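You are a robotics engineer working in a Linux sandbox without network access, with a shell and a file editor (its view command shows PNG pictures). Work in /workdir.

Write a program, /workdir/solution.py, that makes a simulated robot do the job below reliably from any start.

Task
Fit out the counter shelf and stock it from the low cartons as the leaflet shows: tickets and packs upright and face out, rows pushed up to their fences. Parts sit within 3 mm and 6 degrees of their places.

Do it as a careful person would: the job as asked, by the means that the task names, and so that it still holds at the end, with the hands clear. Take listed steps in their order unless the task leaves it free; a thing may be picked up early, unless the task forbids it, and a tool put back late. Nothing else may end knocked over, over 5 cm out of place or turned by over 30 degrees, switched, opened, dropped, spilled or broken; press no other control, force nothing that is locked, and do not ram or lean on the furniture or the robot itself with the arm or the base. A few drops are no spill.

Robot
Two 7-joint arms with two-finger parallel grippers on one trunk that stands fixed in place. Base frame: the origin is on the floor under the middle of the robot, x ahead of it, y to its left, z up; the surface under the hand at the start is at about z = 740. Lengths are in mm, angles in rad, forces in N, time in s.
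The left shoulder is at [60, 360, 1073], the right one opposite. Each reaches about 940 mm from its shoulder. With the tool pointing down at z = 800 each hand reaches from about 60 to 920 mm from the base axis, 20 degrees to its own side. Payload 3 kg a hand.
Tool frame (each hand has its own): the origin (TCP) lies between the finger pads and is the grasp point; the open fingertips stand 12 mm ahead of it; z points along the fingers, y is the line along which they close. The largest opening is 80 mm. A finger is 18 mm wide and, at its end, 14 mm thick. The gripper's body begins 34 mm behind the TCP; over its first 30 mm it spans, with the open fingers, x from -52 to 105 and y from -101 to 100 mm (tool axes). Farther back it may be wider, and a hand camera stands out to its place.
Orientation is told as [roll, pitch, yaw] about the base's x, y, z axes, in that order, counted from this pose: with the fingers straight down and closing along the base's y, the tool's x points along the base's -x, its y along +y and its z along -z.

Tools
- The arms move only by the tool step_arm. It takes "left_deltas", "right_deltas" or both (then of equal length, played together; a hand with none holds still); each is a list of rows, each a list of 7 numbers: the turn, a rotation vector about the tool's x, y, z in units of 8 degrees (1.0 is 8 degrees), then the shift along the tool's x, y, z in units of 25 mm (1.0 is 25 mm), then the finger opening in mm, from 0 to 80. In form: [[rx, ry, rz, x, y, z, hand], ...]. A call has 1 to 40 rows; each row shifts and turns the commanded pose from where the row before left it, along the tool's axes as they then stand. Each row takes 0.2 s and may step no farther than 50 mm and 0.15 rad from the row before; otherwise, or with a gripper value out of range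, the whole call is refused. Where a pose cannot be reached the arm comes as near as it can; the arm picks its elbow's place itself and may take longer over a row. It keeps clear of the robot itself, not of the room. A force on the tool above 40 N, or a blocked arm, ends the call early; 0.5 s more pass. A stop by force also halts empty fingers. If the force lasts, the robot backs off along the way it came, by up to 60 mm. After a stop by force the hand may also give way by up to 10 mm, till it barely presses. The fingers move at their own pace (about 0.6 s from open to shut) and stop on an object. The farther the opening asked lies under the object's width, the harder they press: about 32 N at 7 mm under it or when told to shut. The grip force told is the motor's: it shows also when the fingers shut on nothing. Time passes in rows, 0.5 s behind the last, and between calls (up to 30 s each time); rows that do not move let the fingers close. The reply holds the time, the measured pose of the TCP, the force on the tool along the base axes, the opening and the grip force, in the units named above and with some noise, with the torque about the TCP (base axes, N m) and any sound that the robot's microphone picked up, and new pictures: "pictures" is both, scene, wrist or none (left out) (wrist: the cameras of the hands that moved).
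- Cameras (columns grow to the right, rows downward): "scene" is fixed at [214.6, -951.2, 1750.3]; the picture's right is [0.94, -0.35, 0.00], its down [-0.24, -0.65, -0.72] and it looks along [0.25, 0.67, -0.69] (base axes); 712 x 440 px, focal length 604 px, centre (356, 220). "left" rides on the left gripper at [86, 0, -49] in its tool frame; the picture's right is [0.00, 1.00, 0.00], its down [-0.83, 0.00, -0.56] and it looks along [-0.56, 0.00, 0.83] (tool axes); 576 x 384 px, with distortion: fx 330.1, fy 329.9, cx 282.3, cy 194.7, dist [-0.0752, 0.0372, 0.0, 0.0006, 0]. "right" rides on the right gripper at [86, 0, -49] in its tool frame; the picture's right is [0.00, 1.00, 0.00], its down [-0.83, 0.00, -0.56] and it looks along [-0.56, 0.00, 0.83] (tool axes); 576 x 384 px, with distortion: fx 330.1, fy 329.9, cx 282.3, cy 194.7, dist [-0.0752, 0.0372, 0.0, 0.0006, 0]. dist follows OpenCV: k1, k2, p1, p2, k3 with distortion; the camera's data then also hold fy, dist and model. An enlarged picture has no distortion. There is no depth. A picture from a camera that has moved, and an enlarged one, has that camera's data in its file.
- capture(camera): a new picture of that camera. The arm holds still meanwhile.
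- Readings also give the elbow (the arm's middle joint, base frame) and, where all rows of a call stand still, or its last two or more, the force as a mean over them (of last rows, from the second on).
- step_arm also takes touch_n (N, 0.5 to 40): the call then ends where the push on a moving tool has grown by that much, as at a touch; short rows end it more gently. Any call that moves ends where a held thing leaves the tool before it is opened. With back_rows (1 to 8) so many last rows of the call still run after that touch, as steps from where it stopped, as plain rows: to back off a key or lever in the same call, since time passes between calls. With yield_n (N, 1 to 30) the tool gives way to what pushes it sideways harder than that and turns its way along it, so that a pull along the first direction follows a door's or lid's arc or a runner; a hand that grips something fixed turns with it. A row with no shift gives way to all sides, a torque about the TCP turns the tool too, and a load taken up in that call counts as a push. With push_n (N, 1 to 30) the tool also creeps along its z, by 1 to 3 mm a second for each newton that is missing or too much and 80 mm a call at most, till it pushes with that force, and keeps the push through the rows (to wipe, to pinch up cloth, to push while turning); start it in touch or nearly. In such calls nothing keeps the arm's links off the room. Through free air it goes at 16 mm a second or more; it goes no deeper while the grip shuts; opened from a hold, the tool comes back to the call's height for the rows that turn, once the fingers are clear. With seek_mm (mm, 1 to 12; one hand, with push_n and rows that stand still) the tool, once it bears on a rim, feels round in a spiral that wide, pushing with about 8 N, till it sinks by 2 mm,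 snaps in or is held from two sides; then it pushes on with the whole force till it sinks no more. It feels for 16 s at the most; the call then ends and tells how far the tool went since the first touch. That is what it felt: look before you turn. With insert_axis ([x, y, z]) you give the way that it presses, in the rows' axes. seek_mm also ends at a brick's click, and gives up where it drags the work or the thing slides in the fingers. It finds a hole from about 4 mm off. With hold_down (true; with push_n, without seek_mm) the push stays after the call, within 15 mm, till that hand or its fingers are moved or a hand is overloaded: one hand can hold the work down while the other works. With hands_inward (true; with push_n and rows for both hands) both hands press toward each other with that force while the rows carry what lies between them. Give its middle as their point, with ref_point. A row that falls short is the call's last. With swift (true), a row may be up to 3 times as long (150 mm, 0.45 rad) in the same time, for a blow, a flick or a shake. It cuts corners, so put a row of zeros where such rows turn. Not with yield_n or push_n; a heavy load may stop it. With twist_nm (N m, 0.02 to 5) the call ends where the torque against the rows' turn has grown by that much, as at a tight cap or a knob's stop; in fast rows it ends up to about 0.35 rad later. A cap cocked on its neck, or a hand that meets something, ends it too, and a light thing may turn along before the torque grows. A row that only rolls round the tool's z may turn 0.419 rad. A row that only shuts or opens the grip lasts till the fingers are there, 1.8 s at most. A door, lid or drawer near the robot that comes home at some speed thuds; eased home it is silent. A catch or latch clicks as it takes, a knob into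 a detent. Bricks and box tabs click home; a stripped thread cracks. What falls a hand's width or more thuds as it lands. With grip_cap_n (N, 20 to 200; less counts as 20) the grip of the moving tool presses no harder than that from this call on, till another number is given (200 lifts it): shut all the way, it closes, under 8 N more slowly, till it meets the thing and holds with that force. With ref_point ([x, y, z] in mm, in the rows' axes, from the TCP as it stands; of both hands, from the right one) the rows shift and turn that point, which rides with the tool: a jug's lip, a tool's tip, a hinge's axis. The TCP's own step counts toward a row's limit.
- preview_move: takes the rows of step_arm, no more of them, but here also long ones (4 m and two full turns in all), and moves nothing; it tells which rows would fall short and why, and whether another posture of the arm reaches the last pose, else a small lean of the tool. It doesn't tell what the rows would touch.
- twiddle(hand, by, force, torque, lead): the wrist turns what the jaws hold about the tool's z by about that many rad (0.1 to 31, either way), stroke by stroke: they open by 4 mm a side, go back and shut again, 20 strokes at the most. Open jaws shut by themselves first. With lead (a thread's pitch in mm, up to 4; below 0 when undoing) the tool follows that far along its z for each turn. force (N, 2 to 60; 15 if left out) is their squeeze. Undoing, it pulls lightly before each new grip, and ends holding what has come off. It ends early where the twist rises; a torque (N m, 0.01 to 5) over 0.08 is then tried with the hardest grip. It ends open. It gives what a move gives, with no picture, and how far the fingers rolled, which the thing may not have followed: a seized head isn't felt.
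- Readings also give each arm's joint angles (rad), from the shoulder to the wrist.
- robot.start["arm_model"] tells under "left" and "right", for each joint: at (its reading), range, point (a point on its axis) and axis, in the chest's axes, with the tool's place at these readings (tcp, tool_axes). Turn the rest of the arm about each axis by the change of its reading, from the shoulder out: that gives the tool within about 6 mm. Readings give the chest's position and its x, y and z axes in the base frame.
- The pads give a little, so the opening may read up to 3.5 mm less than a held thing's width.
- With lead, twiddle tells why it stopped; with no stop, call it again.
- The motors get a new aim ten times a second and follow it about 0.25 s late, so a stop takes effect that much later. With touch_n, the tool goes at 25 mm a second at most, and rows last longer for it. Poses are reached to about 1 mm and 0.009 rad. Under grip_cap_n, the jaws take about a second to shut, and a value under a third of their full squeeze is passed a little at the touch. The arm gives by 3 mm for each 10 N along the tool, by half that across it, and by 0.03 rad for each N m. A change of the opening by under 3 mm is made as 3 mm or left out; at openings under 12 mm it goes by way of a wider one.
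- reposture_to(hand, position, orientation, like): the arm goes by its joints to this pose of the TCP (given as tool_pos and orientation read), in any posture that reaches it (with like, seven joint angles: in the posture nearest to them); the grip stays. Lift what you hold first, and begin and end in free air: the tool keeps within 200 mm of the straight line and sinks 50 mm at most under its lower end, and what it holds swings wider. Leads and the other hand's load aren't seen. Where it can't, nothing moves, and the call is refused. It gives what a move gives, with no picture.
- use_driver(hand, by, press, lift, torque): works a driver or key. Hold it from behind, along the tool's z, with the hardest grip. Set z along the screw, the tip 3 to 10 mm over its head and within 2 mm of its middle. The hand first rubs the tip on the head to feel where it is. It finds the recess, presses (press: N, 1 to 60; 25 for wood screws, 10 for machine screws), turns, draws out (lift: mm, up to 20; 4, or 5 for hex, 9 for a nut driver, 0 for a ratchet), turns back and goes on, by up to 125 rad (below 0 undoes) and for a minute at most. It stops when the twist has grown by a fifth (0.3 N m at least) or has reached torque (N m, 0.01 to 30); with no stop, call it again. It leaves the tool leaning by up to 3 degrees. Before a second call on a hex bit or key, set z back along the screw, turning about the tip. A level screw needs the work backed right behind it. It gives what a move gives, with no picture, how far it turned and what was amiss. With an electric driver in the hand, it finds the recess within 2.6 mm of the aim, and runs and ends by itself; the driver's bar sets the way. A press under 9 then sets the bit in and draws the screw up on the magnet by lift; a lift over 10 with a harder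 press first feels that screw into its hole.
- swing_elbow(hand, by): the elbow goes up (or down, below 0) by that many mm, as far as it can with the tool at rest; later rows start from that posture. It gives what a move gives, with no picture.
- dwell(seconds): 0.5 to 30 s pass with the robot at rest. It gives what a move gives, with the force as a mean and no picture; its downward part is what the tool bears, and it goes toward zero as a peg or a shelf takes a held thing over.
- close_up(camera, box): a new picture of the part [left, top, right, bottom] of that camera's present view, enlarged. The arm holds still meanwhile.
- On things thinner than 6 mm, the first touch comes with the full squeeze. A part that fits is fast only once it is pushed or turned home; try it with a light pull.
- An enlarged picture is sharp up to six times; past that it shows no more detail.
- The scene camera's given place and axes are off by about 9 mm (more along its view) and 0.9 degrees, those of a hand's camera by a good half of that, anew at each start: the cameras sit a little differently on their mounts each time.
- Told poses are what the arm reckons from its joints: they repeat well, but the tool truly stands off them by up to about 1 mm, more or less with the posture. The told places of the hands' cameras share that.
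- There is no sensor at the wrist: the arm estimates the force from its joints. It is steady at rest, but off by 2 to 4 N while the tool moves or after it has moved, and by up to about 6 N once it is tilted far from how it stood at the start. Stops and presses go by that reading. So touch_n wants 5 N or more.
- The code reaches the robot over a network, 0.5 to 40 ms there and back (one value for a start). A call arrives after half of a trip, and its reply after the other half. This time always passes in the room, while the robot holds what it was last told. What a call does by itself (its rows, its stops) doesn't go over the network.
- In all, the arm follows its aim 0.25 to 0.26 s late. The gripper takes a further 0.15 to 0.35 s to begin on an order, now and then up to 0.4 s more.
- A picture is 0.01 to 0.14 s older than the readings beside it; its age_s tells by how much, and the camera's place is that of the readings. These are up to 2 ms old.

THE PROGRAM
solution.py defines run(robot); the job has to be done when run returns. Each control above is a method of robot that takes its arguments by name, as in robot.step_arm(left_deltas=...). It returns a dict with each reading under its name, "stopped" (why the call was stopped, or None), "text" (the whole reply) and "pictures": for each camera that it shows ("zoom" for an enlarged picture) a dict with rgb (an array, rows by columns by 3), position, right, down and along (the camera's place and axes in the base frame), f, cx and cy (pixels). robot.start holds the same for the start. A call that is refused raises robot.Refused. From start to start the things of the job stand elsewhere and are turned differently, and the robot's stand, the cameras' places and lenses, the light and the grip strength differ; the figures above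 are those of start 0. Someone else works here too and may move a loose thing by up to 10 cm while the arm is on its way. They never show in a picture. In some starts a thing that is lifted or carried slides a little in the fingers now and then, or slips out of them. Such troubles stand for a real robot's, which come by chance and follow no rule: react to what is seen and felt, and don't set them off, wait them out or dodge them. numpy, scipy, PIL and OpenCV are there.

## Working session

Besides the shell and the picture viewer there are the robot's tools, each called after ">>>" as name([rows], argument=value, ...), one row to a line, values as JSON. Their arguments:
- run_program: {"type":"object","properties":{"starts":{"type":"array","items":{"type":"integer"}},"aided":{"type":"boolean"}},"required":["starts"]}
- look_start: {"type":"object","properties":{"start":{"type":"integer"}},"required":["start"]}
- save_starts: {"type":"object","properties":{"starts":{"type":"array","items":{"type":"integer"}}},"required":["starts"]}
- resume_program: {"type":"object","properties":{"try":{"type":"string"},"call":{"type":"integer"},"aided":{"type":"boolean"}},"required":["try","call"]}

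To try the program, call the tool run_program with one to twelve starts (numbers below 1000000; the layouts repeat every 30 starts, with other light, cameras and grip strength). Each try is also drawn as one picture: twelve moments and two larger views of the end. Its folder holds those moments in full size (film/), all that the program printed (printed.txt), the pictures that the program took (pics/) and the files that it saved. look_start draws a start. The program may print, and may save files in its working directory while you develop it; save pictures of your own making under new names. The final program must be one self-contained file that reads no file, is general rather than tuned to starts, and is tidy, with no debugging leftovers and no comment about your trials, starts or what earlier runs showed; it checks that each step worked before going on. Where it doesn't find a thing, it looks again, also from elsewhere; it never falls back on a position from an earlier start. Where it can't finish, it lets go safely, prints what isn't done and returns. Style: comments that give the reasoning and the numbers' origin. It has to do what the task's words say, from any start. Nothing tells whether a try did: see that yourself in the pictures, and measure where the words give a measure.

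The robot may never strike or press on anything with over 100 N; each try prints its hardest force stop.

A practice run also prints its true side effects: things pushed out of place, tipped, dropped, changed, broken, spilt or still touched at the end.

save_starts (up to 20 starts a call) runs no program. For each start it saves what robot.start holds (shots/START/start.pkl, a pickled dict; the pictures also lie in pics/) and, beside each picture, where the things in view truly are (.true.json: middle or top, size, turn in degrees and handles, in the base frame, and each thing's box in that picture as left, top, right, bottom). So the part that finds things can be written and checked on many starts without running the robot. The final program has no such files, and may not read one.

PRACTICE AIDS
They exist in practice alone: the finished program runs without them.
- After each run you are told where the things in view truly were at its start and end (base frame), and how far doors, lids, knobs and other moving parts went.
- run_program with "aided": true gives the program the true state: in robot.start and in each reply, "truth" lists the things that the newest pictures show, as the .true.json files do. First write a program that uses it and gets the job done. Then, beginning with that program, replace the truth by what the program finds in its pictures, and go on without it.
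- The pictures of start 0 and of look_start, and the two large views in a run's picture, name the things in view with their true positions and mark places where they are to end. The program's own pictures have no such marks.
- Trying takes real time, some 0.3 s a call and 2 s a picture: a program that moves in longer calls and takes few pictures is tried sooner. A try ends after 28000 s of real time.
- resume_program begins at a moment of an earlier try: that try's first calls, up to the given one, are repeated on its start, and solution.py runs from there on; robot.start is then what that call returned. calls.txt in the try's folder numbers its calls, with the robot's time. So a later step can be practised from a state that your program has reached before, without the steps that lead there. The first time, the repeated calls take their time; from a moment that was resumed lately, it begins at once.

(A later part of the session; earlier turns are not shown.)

>>> run_program(starts=[11,20,31,48,62,65], aided=true)

```text
start 11: the program ran to its end; ended at 775 s after 413 calls; force stops 2, the hardest at 105 N; side effects: lanes lilac on the floor; picture: runs/017_start11/film.png
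truly, at the start (base frame, mm): lane divider middle [517.0, 238.0, 774.0], turned -93.0 degrees; lane divider middle [507.0, 38.0, 774.0], turned -93.0 degrees; lane divider middle [548.0, 236.0, 774.0], turned -93.0 degrees; lane divider middle [538.0, 36.0, 774.0], turned -93.0 degrees; long front fence middle [488.0, 288.0, 767.0], turned -93.0 degrees; blue price ticket middle [443.0, 16.0, 771.0], turned -93.0 degrees; short front fence middle [481.0, 139.0, 767.0], turned -93.0 degrees; yellow price ticket middle [456.0, 266.0, 771.0], turned -93.0 degrees; long front fence middle [473.0, -10.0, 767.0], turned -93.0 degrees; purple price ticket middle [450.0, 141.0, 771.0], turned -93.0 degrees; lavender wipes pack middle [593.0, 481.0, 787.0], turned -76.0 degrees; pocket wipes pack middle [654.0, 495.0, 777.0], turned -79.0 degrees; travel wipes pack middle [716.0, 508.0, 776.0], turned -76.0 degrees; lavender wipes pack middle [777.0, 522.0, 787.0], turned 102.0 degrees; pocket wipes pack middle [838.0, 536.0, 777.0], turned -75.0 degrees; travel wipes pack middle [533.0, -187.0, 776.0], turned -92.0 degrees
truly, at the end (base frame, mm): lane divider middle [692.0, 355.0, 784.0], turned 0.0 degrees; lane divider middle [693.0, 95.0, 784.0], turned 0.0 degrees; lane divider middle [693.0, 206.0, 784.0], turned 0.0 degrees; lane divider middle [692.0, -55.0, 784.0], turned -180.0 degrees; long front fence middle [615.0, 280.0, 777.0], turned -90.0 degrees; blue price ticket middle [590.0, 280.0, 781.0], turned -91.0 degrees; short front fence middle [614.0, 151.0, 777.0], turned -90.0 degrees; yellow price ticket middle [590.0, 150.0, 781.0], turned -90.0 degrees; long front fence middle [614.0, 21.0, 777.0], turned -90.0 degrees; purple price ticket middle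 [588.0, 20.0, 781.0], turned -90.0 degrees; lavender wipes pack middle [703.0, 20.0, 811.0], turned -90.0 degrees; pocket wipes pack middle [668.0, 151.0, 801.0], turned -90.0 degrees; travel wipes pack middle [708.0, 279.0, 800.0], turned -90.0 degrees; lavender wipes pack middle [777.0, 522.0, 787.0], turned 102.0 degrees; pocket wipes pack middle [702.0, 150.0, 801.0], turned -90.0 degrees; travel wipes pack middle [655.0, 22.0, 786.0], turned -90.0 degrees
divider [75.0, -56.0] the left arm does not reach [677.  95. 842.]
travel pack [130.0, 0] the left arm was stopped: stopped in row 3 (left hand): the held thing left the tool; the commanded pose is now the measured one
travel pack [130.0, 1] the right arm does not reach [643.  19. 832.]
lavender pack [-130.0, 0] the right arm was stopped: stopped in row 10 (right hand): the force on the tool passed its limit at 78 N (the readings are from after the stop); the commanded pose is now the measured one
lavender pack [-130.0, 1] the right arm does not reach [679.  19. 851.]
lavender pack [-130.0, 2] the left arm was stopped: stopped in row 29 (left hand): the force on the tool passed its limit at 105 N (the readings are from after the stop); the commanded pose is now the measured one
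lavender pack [-130.0, 3] the left arm does not reach [776. 523. 848.]

start 20: the program crashed; ended at 696 s after 388 calls; force stops 0; side effects: none; picture: runs/017_start20/film.png
truly, at the start (base frame, mm): lane divider middle [360.0, 32.0, 774.0], turned -90.0 degrees; lane divider middle [362.0, -168.0, 774.0], turned -90.0 degrees; lane divider middle [391.0, 32.0, 774.0], turned -90.0 degrees; lane divider middle [393.0, -168.0, 774.0], turned -90.0 degrees; long front fence middle [329.0, 81.0, 767.0], turned -90.0 degrees; blue price ticket middle [300.0, -193.0, 771.0], turned -90.0 degrees; short front fence middle [330.0, -68.0, 767.0], turned -90.0 degrees; yellow price ticket middle [298.0, 57.0, 771.0], turned -90.0 degrees; long front fence middle [331.0, -217.0, 767.0], turned -90.0 degrees; purple price ticket middle [299.0, -68.0, 771.0], turned -90.0 degrees; lavender wipes pack middle [341.0, 309.0, 787.0], turned -89.0 degrees; pocket wipes pack middle [404.0, 308.0, 777.0], turned -92.0 degrees; travel wipes pack middle [467.0, 308.0, 776.0], turned -89.0 degrees; lavender wipes pack middle [530.0, 307.0, 787.0], turned 89.0 degrees; pocket wipes pack middle [593.0, 306.0, 777.0], turned -88.0 degrees; travel wipes pack middle [345.0, -397.0, 776.0], turned -87.0 degrees
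truly, at the end (base frame, mm): lane divider middle [543.0, 6.0, 784.0], turned 0.0 degrees; lane divider middle [542.0, -254.0, 784.0], turned -180.0 degrees; lane divider middle [541.0, 154.0, 784.0], turned 0.0 degrees; lane divider middle [542.0, -106.0, 784.0], turned 180.0 degrees; long front fence middle [464.0, 81.0, 777.0], turned -90.0 degrees; blue price ticket middle [440.0, 80.0, 781.0], turned -90.0 degrees; short front fence middle [464.0, -50.0, 777.0], turned -90.0 degrees; yellow price ticket middle [438.0, -50.0, 781.0], turned -90.0 degrees; long front fence middle [465.0, -180.0, 777.0], turned -90.0 degrees; purple price ticket middle [442.0, -180.0, 781.0], turned -90.0 degrees; lavender wipes pack middle [341.0, 309.0, 787.0], turned -89.0 degrees; pocket wipes pack middle [483.0, -49.0, 801.0], turned -90.0 degrees; travel wipes pack middle [559.0, 80.0, 800.0], turned -90.0 degrees; lavender wipes pack middle [482.0, -180.0, 811.0], turned -90.0 degrees; pocket wipes pack middle [517.0, -52.0, 801.0], turned -90.0 degrees; travel wipes pack middle [485.0, 79.0, 800.0], turned -90.0 degrees
lavender pack [-130.0, 1] the right arm does not reach [297. 308. 889.]
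Traceback (most recent call last):
  File "solution.py", line 845, in run
    step(kind, *where)
    ~~~~^^^^^^^^^^^^^^
  File "solution.py", line 813, in stock
    arm, frame = self.find(kind, seat)
                 ~~~~~~~~~^^^^^^^^^^^^
  File "solution.py", line 726, in find
    frame = self.inspect(arm, kind, frame)
  File "solution.py", line 705, in inspect
    picture = arm.look_down(frame.origin + VIEW_HEIGHT * UP, wrap(frame.yaw, np.pi))
  File "solution.py", line 268, in look_down
    self.move(*([goal] if near else self.way_to(goal)))
    ~~~~~~~~~^^^^^^^^^^^^^^^^^^^^^^^^^^^^^^^^^^^^^^^^^^
  File "solution.py", line 226, in move
    raise Trouble(f"the {self.name} arm does not reach {poses[-1].origin.round()}")
<run_path>.Trouble: the right arm does not reach [297. 308. 889.]

During handling of the above exception, another exception occurred:

Traceback (most recent call last):
  File "solution.py", line 910, in run
    def run(robot): _run(Spy(robot))
                    ~~~~^^^^^^^^^^^^
  File "solution.py", line 860, in run
    Job(robot).run()
    ~~~~~~~~~~~~~~^^
  File "solution.py", line 854, in run
    arm.look_down(arm.pose.at_height(1050).origin)
    ~~~~~~~~~~~~~^^^^^^^^^^^^^^^^^^^^^^^^^^^^^^^^^
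  File "solution.py", line 268, in look_down
    self.move(*([goal] if near else self.way_to(goal)))
    ~~~~~~~~~^^^^^^^^^^^^^^^^^^^^^^^^^^^^^^^^^^^^^^^^^^
  File "solution.py", line 226, in move
    raise Trouble(f"the {self.name} arm does not reach {poses[-1].origin.round()}")
<run_path>.Trouble: the right arm does not reach [348. 272. 954.]

start 31: the program ran to its end; ended at 804 s after 437 calls; force stops 0; side effects: none; picture: runs/017_start31/film.png
truly, at the start (base frame, mm): lane divider middle [452.0, 51.0, 774.0], turned -92.0 degrees; lane divider middle [444.0, -148.0, 774.0], turned -92.0 degrees; lane divider middle [483.0, 50.0, 774.0], turned -92.0 degrees; lane divider middle [475.0, -150.0, 774.0], turned -92.0 degrees; long front fence middle [423.0, 102.0, 767.0], turned -92.0 degrees; blue price ticket middle [381.0, -171.0, 771.0], turned -92.0 degrees; short front fence middle [417.0, -47.0, 767.0], turned -92.0 degrees; yellow price ticket middle [391.0, 79.0, 771.0], turned -92.0 degrees; long front fence middle [411.0, -196.0, 767.0], turned -92.0 degrees; purple price ticket middle [386.0, -46.0, 771.0], turned -92.0 degrees; lavender wipes pack middle [421.0, 322.0, 787.0], turned -98.0 degrees; pocket wipes pack middle [483.0, 311.0, 777.0], turned -102.0 degrees; travel wipes pack middle [545.0, 300.0, 776.0], turned -99.0 degrees; lavender wipes pack middle [607.0, 290.0, 787.0], turned 79.0 degrees; pocket wipes pack middle [669.0, 279.0, 777.0], turned -98.0 degrees; travel wipes pack middle [513.0, -372.0, 776.0], turned -95.0 degrees
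truly, at the end (base frame, mm): lane divider middle [642.0, 154.0, 784.0], turned 0.0 degrees; lane divider middle [643.0, -106.0, 784.0], turned -180.0 degrees; lane divider middle [643.0, 6.0, 784.0], turned 0.0 degrees; lane divider middle [643.0, -254.0, 784.0], turned -180.0 degrees; long front fence middle [565.0, 80.0, 777.0], turned -90.0 degrees; blue price ticket middle [540.0, 79.0, 782.0], turned -90.0 degrees; short front fence middle [564.0, -51.0, 777.0], turned -90.0 degrees; yellow price ticket middle [541.0, -50.0, 782.0], turned -90.0 degrees; long front fence middle [564.0, -180.0, 777.0], turned -90.0 degrees; purple price ticket middle [540.0, -179.0, 782.0], turned -90.0 degrees; lavender wipes pack middle [575.0, -180.0, 811.0], turned -90.0 degrees; pocket wipes pack middle [583.0, -50.0, 801.0], turned -90.0 degrees; travel wipes pack middle [658.0, 80.0, 800.0], turned -90.0 degrees; lavender wipes pack middle [608.0, -179.0, 811.0], turned -90.0 degrees; pocket wipes pack middle [617.0, -50.0, 801.0], turned -90.0 degrees; travel wipes pack middle [513.0, -372.0, 776.0], turned -95.0 degrees
travel pack [130.0, 0] the fingers met something

start 48: the program ran to its end; ended at 825 s after 447 calls; force stops 0; side effects: none; picture: runs/017_start48/film.png
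truly, at the start (base frame, mm): lane divider middle [340.0, 195.0, 774.0], turned -91.0 degrees; lane divider middle [338.0, -5.0, 774.0], turned -91.0 degrees; lane divider middle [371.0, 195.0, 774.0], turned -91.0 degrees; lane divider middle [369.0, -5.0, 774.0], turned -91.0 degrees; long front fence middle [310.0, 245.0, 767.0], turned -91.0 degrees; blue price ticket middle [276.0, -29.0, 771.0], turned -91.0 degrees; short front fence middle [308.0, 96.0, 767.0], turned -91.0 degrees; yellow price ticket middle [279.0, 221.0, 771.0], turned -91.0 degrees; long front fence middle [306.0, -53.0, 767.0], turned -91.0 degrees; purple price ticket middle [277.0, 96.0, 771.0], turned -91.0 degrees; lavender wipes pack middle [367.0, 439.0, 787.0], turned -85.0 degrees; pocket wipes pack middle [429.0, 443.0, 777.0], turned -88.0 degrees; travel wipes pack middle [492.0, 447.0, 776.0], turned -85.0 degrees; lavender wipes pack middle [555.0, 451.0, 787.0], turned 93.0 degrees; pocket wipes pack middle [618.0, 455.0, 777.0], turned -84.0 degrees; travel wipes pack middle [359.0, -244.0, 776.0], turned -85.0 degrees
truly, at the end (base frame, mm): lane divider middle [542.0, 304.0, 784.0], turned 0.0 degrees; lane divider middle [543.0, -104.0, 784.0], turned -180.0 degrees; lane divider middle [543.0, 156.0, 784.0], turned 0.0 degrees; lane divider middle [541.0, 44.0, 784.0], turned 0.0 degrees; long front fence middle [465.0, 231.0, 777.0], turned -90.0 degrees; blue price ticket middle [440.0, 230.0, 782.0], turned -90.0 degrees; short front fence middle [464.0, 100.0, 777.0], turned -90.0 degrees; yellow price ticket middle [440.0, 100.0, 781.0], turned -90.0 degrees; long front fence middle [464.0, -29.0, 777.0], turned -90.0 degrees; purple price ticket middle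 [442.0, -30.0, 781.0], turned -90.0 degrees; lavender wipes pack middle [475.0, -30.0, 811.0], turned -90.0 degrees; pocket wipes pack middle [517.0, 100.0, 801.0], turned -90.0 degrees; travel wipes pack middle [559.0, 229.0, 800.0], turned -90.0 degrees; lavender wipes pack middle [508.0, -31.0, 811.0], turned -90.0 degrees; pocket wipes pack middle [552.0, 101.0, 801.0], turned -90.0 degrees; travel wipes pack middle [359.0, -244.0, 776.0], turned -85.0 degrees
travel pack [130.0, 0] the fingers met something

start 62: the program ran to its end; ended at 853 s after 464 calls; force stops 0; side effects: none; picture: runs/017_start62/film.png
truly, at the start (base frame, mm): lane divider middle [396.0, 257.0, 774.0], turned -90.0 degrees; lane divider middle [394.0, 57.0, 774.0], turned -90.0 degrees; lane divider middle [427.0, 257.0, 774.0], turned -90.0 degrees; lane divider middle [425.0, 57.0, 774.0], turned -90.0 degrees; long front fence middle [365.0, 307.0, 767.0], turned -90.0 degrees; blue price ticket middle [332.0, 33.0, 771.0], turned -90.0 degrees; short front fence middle [364.0, 158.0, 767.0], turned -90.0 degrees; yellow price ticket middle [334.0, 283.0, 771.0], turned -90.0 degrees; long front fence middle [363.0, 9.0, 767.0], turned -90.0 degrees; purple price ticket middle [333.0, 158.0, 771.0], turned -90.0 degrees; lavender wipes pack middle [422.0, 498.0, 787.0], turned -80.0 degrees; pocket wipes pack middle [485.0, 507.0, 777.0], turned -84.0 degrees; travel wipes pack middle [547.0, 516.0, 776.0], turned -81.0 degrees; lavender wipes pack middle [609.0, 525.0, 787.0], turned 97.0 degrees; pocket wipes pack middle [672.0, 534.0, 777.0], turned -80.0 degrees; travel wipes pack middle [421.0, -189.0, 776.0], turned -87.0 degrees
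truly, at the end (base frame, mm): lane divider middle [592.0, 354.0, 784.0], turned 0.0 degrees; lane divider middle [593.0, -54.0, 784.0], turned -180.0 degrees; lane divider middle [429.0, 264.0, 774.0], turned -92.0 degrees; lane divider middle [592.0, 94.0, 784.0], turned 0.0 degrees; long front fence middle [514.0, 281.0, 777.0], turned -90.0 degrees; blue price ticket middle [490.0, 279.0, 781.0], turned -90.0 degrees; short front fence middle [514.0, 150.0, 777.0], turned -90.0 degrees; yellow price ticket middle [491.0, 149.0, 782.0], turned -90.0 degrees; long front fence middle [514.0, 20.0, 777.0], turned -90.0 degrees; purple price ticket middle [490.0, 21.0, 781.0], turned -90.0 degrees; lavender wipes pack middle [591.0, 20.0, 811.0], turned -90.0 degrees; pocket wipes pack middle [567.0, 150.0, 801.0], turned -90.0 degrees; travel wipes pack middle [608.0, 278.0, 800.0], turned -90.0 degrees; lavender wipes pack middle [582.0, 535.0, 765.0], turned 78.0 degrees; pocket wipes pack middle [603.0, 150.0, 801.0], turned -90.0 degrees; travel wipes pack middle [534.0, 278.0, 800.0], turned -90.0 degrees
divider [75.0, 56.0] the left arm was stopped: stopped in row 3 (left hand): the held thing left the tool; the commanded pose is now the measured one
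lavender pack [-130.0, 3] the left arm was stopped: stopped in row 6 (left hand): the held thing left the tool; the commanded pose is now the measured one

start 65: the program ran to its end; ended at 846 s after 447 calls; force stops 0; side effects: none; picture: runs/017_start65/film.png
truly, at the start (base frame, mm): lane divider middle [462.0, 161.0, 774.0], turned -91.0 degrees; lane divider middle [460.0, -39.0, 774.0], turned -91.0 degrees; lane divider middle [493.0, 161.0, 774.0], turned -91.0 degrees; lane divider middle [491.0, -39.0, 774.0], turned -91.0 degrees; long front fence middle [432.0, 210.0, 767.0], turned -91.0 degrees; blue price ticket middle [398.0, -64.0, 771.0], turned -91.0 degrees; short front fence middle [430.0, 61.0, 767.0], turned -91.0 degrees; yellow price ticket middle [400.0, 186.0, 771.0], turned -91.0 degrees; long front fence middle [429.0, -88.0, 767.0], turned -91.0 degrees; purple price ticket middle [399.0, 61.0, 771.0], turned -91.0 degrees; lavender wipes pack middle [410.0, 389.0, 787.0], turned -84.0 degrees; pocket wipes pack middle [473.0, 395.0, 777.0], turned -87.0 degrees; travel wipes pack middle [536.0, 400.0, 776.0], turned -84.0 degrees; lavender wipes pack middle [599.0, 405.0, 787.0], turned 94.0 degrees; pocket wipes pack middle [661.0, 410.0, 777.0], turned -83.0 degrees; travel wipes pack middle [403.0, -274.0, 776.0], turned -91.0 degrees
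truly, at the end (base frame, mm): lane divider middle [642.0, 254.0, 784.0], turned 0.0 degrees; lane divider middle [643.0, -6.0, 784.0], turned -180.0 degrees; lane divider middle [643.0, 106.0, 784.0], turned 0.0 degrees; lane divider middle [641.0, -156.0, 784.0], turned -180.0 degrees; long front fence middle [565.0, 181.0, 777.0], turned -90.0 degrees; blue price ticket middle [542.0, 180.0, 781.0], turned -90.0 degrees; short front fence middle [564.0, 50.0, 777.0], turned -90.0 degrees; yellow price ticket middle [540.0, 50.0, 782.0], turned -90.0 degrees; long front fence middle [564.0, -80.0, 777.0], turned -90.0 degrees; purple price ticket middle [540.0, -80.0, 781.0], turned -89.0 degrees; lavender wipes pack middle [575.0, -80.0, 811.0], turned -90.0 degrees; pocket wipes pack middle [618.0, 50.0, 801.0], turned -90.0 degrees; travel wipes pack middle [657.0, 179.0, 800.0], turned -90.0 degrees; lavender wipes pack middle [608.0, -80.0, 811.0], turned -90.0 degrees; pocket wipes pack middle [652.0, 50.0, 801.0], turned -90.0 degrees; travel wipes pack middle [403.0, -274.0, 776.0], turned -91.0 degrees
travel pack [130.0, 0] the fingers met something
```

```bash
cd /workdir
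for s in 11 20 31 48 62 65; do echo "--- $s"; grep -B2 -E "^TROUBLE" runs/017_start$s/log.txt | grep -v "^--" | sed "s/{'pictures': 'wrist'}/PIC/; s/, /,/g; s/^ *//; s/the commanded pose.*//; s/approached as far as the arm can//" | cut -c1-215; grep AFTER runs/017_start$s/log.txt | cut -c1-260| head -3; done
```

```text
--- 11
#76 t153.3 l n2 [676.1,95.6,796.8] [-0.007,-0.012,0.005] F[0.3,0.2,0.4] w12.0/12 g0.1  
#77 t154.6 l n4 [678.9,103.1,835.7] [0.007,-0.002,0.04] F[0.4,-0.5,-0.4] w12.0/12 g0.1  
TROUBLE the left arm does not reach [677.  95. 842.]
HELD lifted 239 travel pack [-0.47 -1.17  0.27] tilt 0
#240 t427.3 l n10 [642.9,59.3,925.3] [0.005,-0.003,-1.566] F[0.6,1.1,0.4] w24.1/0 g0.0  stopped in row 3 (left hand): the held thing left the tool; 
TROUBLE the left arm was stopped: stopped in row 3 (left hand): the held thing left the tool; 
local [0. 0. 0.]
#257 t458.7 r n4 [646.2,21.9,843.7] [-0.009,-0.011,1.566] F[0.6,0.1,17.1] w36.1/0 g17.5  
TROUBLE the right arm does not reach [643.  19. 832.]
HELD lifted 365 lavender pack None
#366 t677.7 r n10 [637.7,25.6,919.9] [-0.012,-0.011,1.576] F[-0.5,1.1,4.1] w30.0/0 g17.2  stopped in row 10 (right hand): the force on the tool passed its limit at 78 N (the readings are from after the stop); 
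TROUBLE the right arm was stopped: stopped in row 10 (right hand): the force on the tool passed its limit at 78 N (the readings are from after the stop); 
local [0. 0. 0.]
#381 t704.0 r n4 [681.8,21.0,865.2] [-0.005,-0.007,1.571] F[0.1,-1.4,23.5] w30.0/0 g17.4  
TROUBLE the right arm does not reach [679.  19. 851.]
stood [-1.02  0.76  0.  ]
#404 t753.7 l n29 [741.0,18.9,867.5] [-0.004,0.126,0.011] F[-1.1,0.5,4.5] w53.2/54 g0.1  stopped in row 29 (left hand): the force on the tool passed its limit at 105 N (the readings are from after the stop); 
TROUBLE the left arm was stopped: stopped in row 29 (left hand): the force on the tool passed its limit at 105 N (the readings are from after the stop); 
see lavender pack 408 0.47 [776.43 523.09 830.  ] -168.3 err [-0.57  1.09  0.  ] yaw 192.0 tilt 0
#409 t767.6 l n28 [779.7,490.8,892.6] [0.005,0.44,-0.524] F[-0.6,0.0,-0.3] w44.0/42 g0.1  left hand out of reach,: row 8 (row 8: the arm is stretched; short by 3.0 mm and 0.122 rad)
TROUBLE the left arm does not reach [776. 523. 848.]
AFTER 79 [679.48 102.39 836.06] [([692.0, 355.0, 784.0], 0.0, 0, [756.0, 812.0]), ([692.0, 94.0, 784.0], 0.0, 0, [756.0, 812.0]), ([693.0, 206.0, 784.0], 0.0, 0, [756.0, 812.0]), ([538.0, 36.0, 774.0], -93.0, 0, [746.0, 802.0])]
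AFTER 245 [643.56  58.91 884.83] [([716.0, 508.0, 776.0], -76.0, 0, [744.0, 808.0]), ([645.0, 20.0, 798.0], -90.0, 52, [764.0, 832.0])]
AFTER 262 [646.62  20.64 886.12] [([716.0, 508.0, 776.0], -76.0, 0, [744.0, 808.0]), ([668.0, 22.0, 786.0], -90.0, 90, [768.0, 804.0])]
--- 20
#386 reposture_to [-0.056,-0.548,-0.106,2.658,-0.066,1.033,-0.915]
#387 t694.1 r n23 [303.1,269.1,907.6] [0.0,0.569,3.03] F[-1.8,0.4,-0.1] w79.9/80 g0.0  right hand out of reach,: row 22 (row 22: the arm would meet the other arm; short by 39.0 mm and 0.105 rad)
TROUBLE the right arm does not reach [297. 308. 889.]
--- 31
#219 t375.3 r n6 [514.4,-371.3,826.9] [-0.002,0.005,1.515] F[0.0,-0.5,0.9] w47.8/48 g0.1  
#220 t377.2 r n1 [513.9,-370.3,803.0] [-0.003,-0.002,1.51] F[0.6,-1.7,-0.5] w47.8/48 g0.1 {'touch_n': 8} stopped in row 1 (right hand): the force on the tool changed by as much as was asked; 
TROUBLE the fingers met something
AFTER 222 [ 512.97 -370.06  802.4 ] [([545.0, 300.0, 776.0], -99.0, 0, [744.0, 808.0]), ([513.0, -372.0, 776.0], -95.0, 0, [744.0, 808.0])]
--- 48
#233 t423.0 r n6 [360.5,-244.7,827.0] [-0.004,0.002,1.69] F[0.4,-0.3,1.2] w48.0/48 g0.1  
#234 t424.9 r n1 [359.0,-243.7,802.6] [-0.004,0.003,1.69] F[-0.5,-1.5,2.4] w47.9/48 g0.1 {'touch_n': 8} stopped in row 1 (right hand): the force on the tool changed by as much as was asked; 
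TROUBLE the fingers met something
AFTER 236 [ 359.91 -243.82  802.18] [([492.0, 447.0, 776.0], -85.0, 0, [744.0, 808.0]), ([359.0, -244.0, 776.0], -85.0, 0, [744.0, 808.0])]
--- 62
HELD lifted 51 divider [0.13 0.52 0.83] tilt 0
#52 t94.8 l n16 [436.8,266.8,886.2] [-0.002,-0.002,-1.466] F[-0.7,-0.8,0.1] w0.0/0 g29.5  stopped in row 3 (left hand): the held thing left the tool; 
TROUBLE the left arm was stopped: stopped in row 3 (left hand): the held thing left the tool; 
HELD lifted 456 lavender pack [-0.17  0.45  0.63] tilt 0
#457 t832.2 l n29 [613.9,464.9,948.4] [0.0,-0.007,1.306] F[-1.1,1.4,-0.1] w24.8/0 g0.0  heard: thud stopped in row 6 (left hand): the held thing left the tool; 
TROUBLE the left arm was stopped: stopped in row 6 (left hand): the held thing left the tool; 
AFTER 54 [436.36 267.26 886.49] [([592.0, 354.0, 784.0], 0.0, 0, [756.0, 812.0]), ([394.0, 57.0, 774.0], -90.0, 0, [746.0, 802.0]), ([426.0, 266.0, 774.0], -90.0, 3, [746.0, 802.0]), ([425.0, 57.0, 774.0], -90.0, 0, [746.0, 802.0])]
AFTER 462 [612.6  465.87 834.57] [([591.0, 20.0, 811.0], -90.0, 25, [766.0, 856.0]), ([582.0, 535.0, 765.0], 78.0, 90, [742.0, 788.0])]
--- 65
#227 t420.5 r n6 [402.9,-273.7,826.6] [-0.002,0.0,1.564] F[0.2,0.8,1.9] w48.0/48 g0.0  
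#228 t422.4 r n1 [403.5,-274.1,802.6] [-0.004,0.002,1.564] F[-0.4,-0.4,2.7] w48.0/48 g0.1 {'touch_n': 8} stopped in row 1 (right hand): the force on the tool changed by as much as was asked; 
TROUBLE the fingers met something
AFTER 230 [ 402.52 -273.56  802.08] [([536.0, 400.0, 776.0], -84.0, 0, [744.0, 808.0]), ([403.0, -274.0, 776.0], -91.0, 0, [744.0, 808.0])]
```

```bash
cd /workdir && ls && cat build.sh && wc -l src/* dev/* && cat src/10_base.py
```

```text
__pycache__
build.sh
dev
pics
runs
shots
solution.py
src
start0
view
#!/bin/sh
# ./build.sh [debug]
cd /workdir; if [ -n "$1" ]; then cat src/*.py dev/debug.py > solution.py; else cat src/*.py > solution.py; fi; python3 -m py_compile solution.py
  275 src/10_base.py
  226 src/20_shelf.py
  135 src/30_things.py
  224 src/40_job.py
   46 dev/ba0.py
   47 dev/ba1.py
   34 dev/base.py
    3 dev/calls.sh
   13 dev/chk.py
   50 dev/debug.py
   18 dev/ev1.py
   14 dev/ev2.py
   56 dev/exp1.py
   21 dev/exp2.py
   44 dev/exp3.py
   33 dev/exp4.py
   14 dev/exp5.py
  106 dev/geo.py
   20 dev/ik.py
   14 dev/load.py
    7 dev/m2.py
    7 dev/mo.py
   17 dev/mont.py
    6 dev/quad.py
 1430 total
import cv2
import numpy as np
from scipy.ndimage import gaussian_filter, gaussian_filter1d, map_coordinates
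from scipy.optimize import least_squares, minimize
from scipy.spatial.transform import Rotation

# ---------------------------------------------------------------- geometry

UP = np.array([0.0, 0.0, 1.0])


class Frame:
    """A rigid placement: an origin, and a matrix whose columns are its axes."""

    def __init__(self, origin=(0, 0, 0), axes=None):
        self.origin = np.array(origin, float)
        self.axes = np.eye(3) if axes is None else np.array(axes, float)

    @staticmethod
    def at(x=0.0, y=0.0, z=0.0, yaw=0.0, pitch=0.0, roll=0.0):
        return Frame((x, y, z), Rotation.from_euler("xyz", [roll, pitch, yaw]).as_matrix())

    @staticmethod
    def twist(six):
        """From a shift and a rotation vector."""
        return Frame(six[:3], Rotation.from_rotvec(six[3:]).as_matrix())

    def __matmul__(self, other):
        return Frame(self(other.origin), self.axes @ other.axes)

    def __call__(self, points):
        return np.asarray(points, float) @ self.axes.T + self.origin

    def inverse(self):
        return Frame(-self.origin @ self.axes, self.axes.T)

    def shifted(self, by):
        return Frame(self.origin + by, self.axes)

    def at_height(self, z):
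        return Frame([*self.origin[:2], z], self.axes)

    @property
    def yaw(self):
        return np.arctan2(self.axes[1, 0], self.axes[0, 0])


def wrap(angle, period=2 * np.pi):
    return (angle + period / 2) % period - period / 2


def unit(vectors):
    return vectors / (np.linalg.norm(vectors, axis=-1, keepdims=True) + 1e-12)


def hidden(eye, points, boxes):
    """Which points lie behind one of the boxes (frame, half sizes), seen from the eye."""
    behind = np.zeros(len(points), bool)
    for frame, half in boxes:
        into = frame.inverse()
        start = into(eye)
        way = into(points) - start + 1e-9
        a, b = (-np.array(half) - start) / way, (np.array(half) - start) / way
        enter, leave = np.minimum(a, b).max(1), np.maximum(a, b).min(1)
        behind |= (enter < leave) & (enter < 1) & (leave > 0)
    return behind


class Trouble(Exception):
    """A step did not work out; the text says how."""


# ---------------------------------------------------------------- the robot

FINGERS_DOWN = Frame(axes=np.diag([-1.0, 1.0, -1.0]))   # the tool at roll = pitch = yaw = 0
CAMERA_LEAN = 0.5975                                     # of the hand camera, toward the fingers
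CAMERA = Frame([86, 0, -49], np.transpose([[0, 1, 0],
                                           [-np.cos(CAMERA_LEAN), 0, -np.sin(CAMERA_LEAN)],
                                           [-np.sin(CAMERA_LEAN), 0, np.cos(CAMERA_LEAN)]]))
ROW_MM, ROW_RAD, MAX_ROWS = 45.0, 0.14, 40               # a little under step_arm's limits
WRIST_BACK, WRIST_ASIDE = 207.0, 88.0                    # the wrist's middle, from the TCP
WRIST_SPAN = (222.0, 712.0)                              # from the shoulder, inside the elbow's stops
NEAR, REACH = 312.0, 795.0                               # the same for the TCP with the fingers down
ELBOW_UP = (0.0, -0.4, 0.0, 2.6, 0.0, 0.9, -0.8)
ELBOW_OUT = (1.2, -0.8, -1.2, 2.7, -0.9, 1.0, -0.8)      # lets the hand come 35 mm nearer
CLEAR_Z = 900.0                                          # an empty hand passes over everything


def hand(x, y, z, yaw=0.0, pitch=0.0, roll=0.0):
    """A tool pose, with its angles counted as the robot tells them."""
    return Frame.at(x, y, z, yaw, pitch, roll) @ FINGERS_DOWN


class Picture:
    """A hand camera's picture. Its pose is the told one, corrected by the arm's mount."""

    def __init__(self, data, arm):
        self.arm, self.width = arm, arm.width
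        self.rgb = np.asarray(data["rgb"], np.float32)
        self.grey = self.rgb.mean(2)
        axes = np.transpose([data["right"], data["down"], data["along"]])
        self.told = Frame(data["position"], Rotation.from_matrix(axes).as_matrix())
        self.tool = self.told @ CAMERA.inverse()
        self.focal = np.array([data["f"], data.get("fy", data["f"])])
        self.centre = np.array([data["cx"], data["cy"]]) - 0.5   # told from the pixel's corner
        self.dist = data.get("dist", np.zeros(5))
        self.size = np.array(self.grey.shape[::-1])

    @property
    def eye(self):
        return self.told(self.arm.mount[:3])

    def project(self, points, mount=None):
        """Pixels of points; those outside the lens's field land far off the picture."""
        camera = self.told @ Frame.twist(self.arm.mount if mount is None else mount)
        q = camera.inverse()(points)
        depth = np.maximum(q[..., 2], 1e-3)
        x, y = np.clip(q[..., 0] / depth, -3, 3), np.clip(q[..., 1] / depth, -3, 3)
        k1, k2, p1, p2, k3 = self.dist
        r = np.minimum(x * x + y * y, 2.0)
        bent = np.stack([x * k + 2 * p1 * x * y + p2 * (r + 2 * x * x),
                         y * k + 2 * p2 * x * y + p1 * (r + 2 * y * y)], -1)
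        return self.centre + self.focal * bent

    def inside(self, pixels, margin=0):
        return np.all((pixels >= margin) & (pixels <= self.size - 1 - margin), -1)

    def fingers(self):
        """Boxes round this hand's own fingers, which hide what is behind them."""
        return [(self.tool @ Frame([0, side * (self.width / 2 + 16), -12]), (15, 20, 28))
                for side in (-1, 1)]

    def sample(self, image, points):
        """The image's values at a grid of points in the room, and which of them are in view."""
        pixels = self.project(points).astype(np.float32)
        values = cv2.remap(image, pixels[..., 0], pixels[..., 1], cv2.INTER_LINEAR,
                           borderMode=cv2.BORDER_REPLICATE)
        return values, self.inside(pixels)


class Arm:
    """One arm, moved to poses in the base frame."""

    def __init__(self, robot, name):
        self.robot, self.name = robot, name
        self.side = 1 if name == "left" else -1
        self.shoulder = np.array([60.0, self.side * 360.0, 1073.0])
        self.reply = robot.start
        self.opening = 80.0
        self.mount = np.zeros(6)     # how the camera sits off its told pose
        self.shelf = None            # the shelf's frame as this arm reckons it
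        self.bias = Frame()
        self.picture(robot.start["pictures"][name])

    def read(self, what):
        return np.array(self.reply[f"{self.name}_{what}"], float)

    @property
    def width(self):
        return float(self.read("grip_width"))

    @property
    def force(self):
        return self.read("contact_force")

    @property
    def told(self):
        return hand(*self.read("tool_pos"), *self.read("orientation")[::-1])

    @property
    def pose(self):
        return Frame(self.told.origin + self.bias.origin, self.bias.axes @ self.told.axes)

    def picture(self, data):
        # The tool's readings stand off the camera's by a steady millimetre or so. Everything is
        # measured by camera, so the readings are brought into line with it.
        picture = Picture(data, self)
        self.bias = Frame(picture.tool.origin - self.told.origin, picture.tool.axes @ self.told.axes.T)
        return picture

    def look(self):
        """A picture after a short rest, since pictures are a little older than their pose."""
        self.step([[0.0] * 6], pictures="wrist")
        return self.picture(self.reply["pictures"][self.name])

    def step(self, rows, **options):
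        """Plays rows at the present opening; returns why they were stopped, or None."""
        rows = [[float(v) for v in row] + [float(self.opening)] for row in rows]
        for first in range(0, len(rows), MAX_ROWS):
            deltas = {f"{self.name}_deltas": rows[first:first + MAX_ROWS]}
            self.reply = self.robot.step_arm(**deltas, **options)
            if self.reply["stopped"]:
                break
        return self.reply["stopped"]

    def angles(self, pose):
        """Roll, pitch and yaw; the yaw is cut where the wrist's joint has its stop."""
        roll, pitch, yaw = Rotation.from_matrix((pose @ FINGERS_DOWN).axes).as_euler("xyz")
        middle = -self.side * 1.0
        return np.array([roll, pitch, middle + wrap(yaw - middle)])

    def between(self, start, goal, pace=ROW_MM):
        """Poses along the straight line from start to goal, a row apart."""
        angles = self.angles(start)
        shift, turn = goal.origin - start.origin, self.angles(goal) - angles
        count = int(max(np.linalg.norm(shift) / pace, np.abs(turn).sum() / ROW_RAD)) + 1
        return [hand(*(start.origin + share * shift), *(angles + share * turn)[::-1])
                for share in np.arange(1, count + 1) / count]

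    def feel(self, *poses, pace=ROW_MM, **options):
        """Moves through the poses, pace mm a row at most; returns whether something stopped it."""
        rows, last = [], self.pose
        for goal in poses:
            for pose in self.between(last, goal, pace):
                step, last = last.inverse() @ pose, pose
                rows.append([*Rotation.from_matrix(step.axes).as_rotvec(degrees=True) / 8,
                             *step.origin / 25])
        return bool(self.step(rows, **options))

    def move(self, *poses, pace=ROW_MM):
        """Moves through free air, and checks that it got there."""
        if self.feel(*poses, pace=pace):
            raise Trouble(f"the {self.name} arm was stopped: {self.reply['stopped']}")
        if np.linalg.norm(self.pose.origin - poses[-1].origin) > 6:
            raise Trouble(f"the {self.name} arm does not reach {poses[-1].origin.round()}")

    def stretch(self, place):
        """How far out from the shoulder a place lies."""
        return np.linalg.norm((place.origin - self.shoulder)[:2])

    def excess(self, pose):
        """By how much the wrist would be too far from the shoulder, or (below 0) too near."""
        offset = pose([0, 0, -WRIST_BACK]) - self.shoulder
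        x, y, z = offset @ pose.axes
        span = np.hypot(z, np.hypot(x, y) - WRIST_ASIDE)
        return span - np.clip(span, *WRIST_SPAN)

    def within_reach(self, pose):
        """The pose, moved level to or from the shoulder as far as the arm needs."""
        outward = unit((pose([0, 0, -WRIST_BACK]) - self.shoulder) * [1, 1, 0])
        for _ in range(4):
            pose = pose.shifted(-self.excess(pose) * outward)
        return pose

    def way_to(self, goal, height=CLEAR_Z):
        """The poses of a way that leads up, across at a safe height, and down."""
        up, over = (pose.at_height(max(pose.origin[2], height)) for pose in (self.pose, goal))
        return [*map(self.within_reach, [up, *self.between(up, over)]), goal]

    def take_posture(self, joints):
        """Keeps the tool's pose, with the arm as near to these joint angles as it can be."""
        try:
            self.reply = self.robot.reposture_to(
                hand=self.name, position=self.read("tool_pos").tolist(),
                orientation=self.read("orientation").tolist(), like=list(joints))
        except self.robot.Refused:
            pass

    def look_down(self, eye, yaw=0.0):
        """A picture straight down from this point, or from as near to it as the arm comes. The
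        hand has to lean for that; it leans whichever way keeps the wrist within reach."""
        tilted = [hand(0, 0, 0, yaw - self.side * turn, CAMERA_LEAN) for turn in (np.pi / 2, 0, np.pi)]
        goal = self.within_reach(min((pose.shifted(eye - pose(CAMERA(self.mount[:3]))) for pose in tilted),
                                     key=lambda pose: abs(self.excess(pose))))
        near = np.linalg.norm(goal.origin - self.pose.origin) < 30
        self.opening = 80.0
        self.move(*([goal] if near else self.way_to(goal)))
        return self.look()

    def grip(self, opening, **options):
        self.opening = opening
        self.step([[0.0] * 6] * 2, **options)
```

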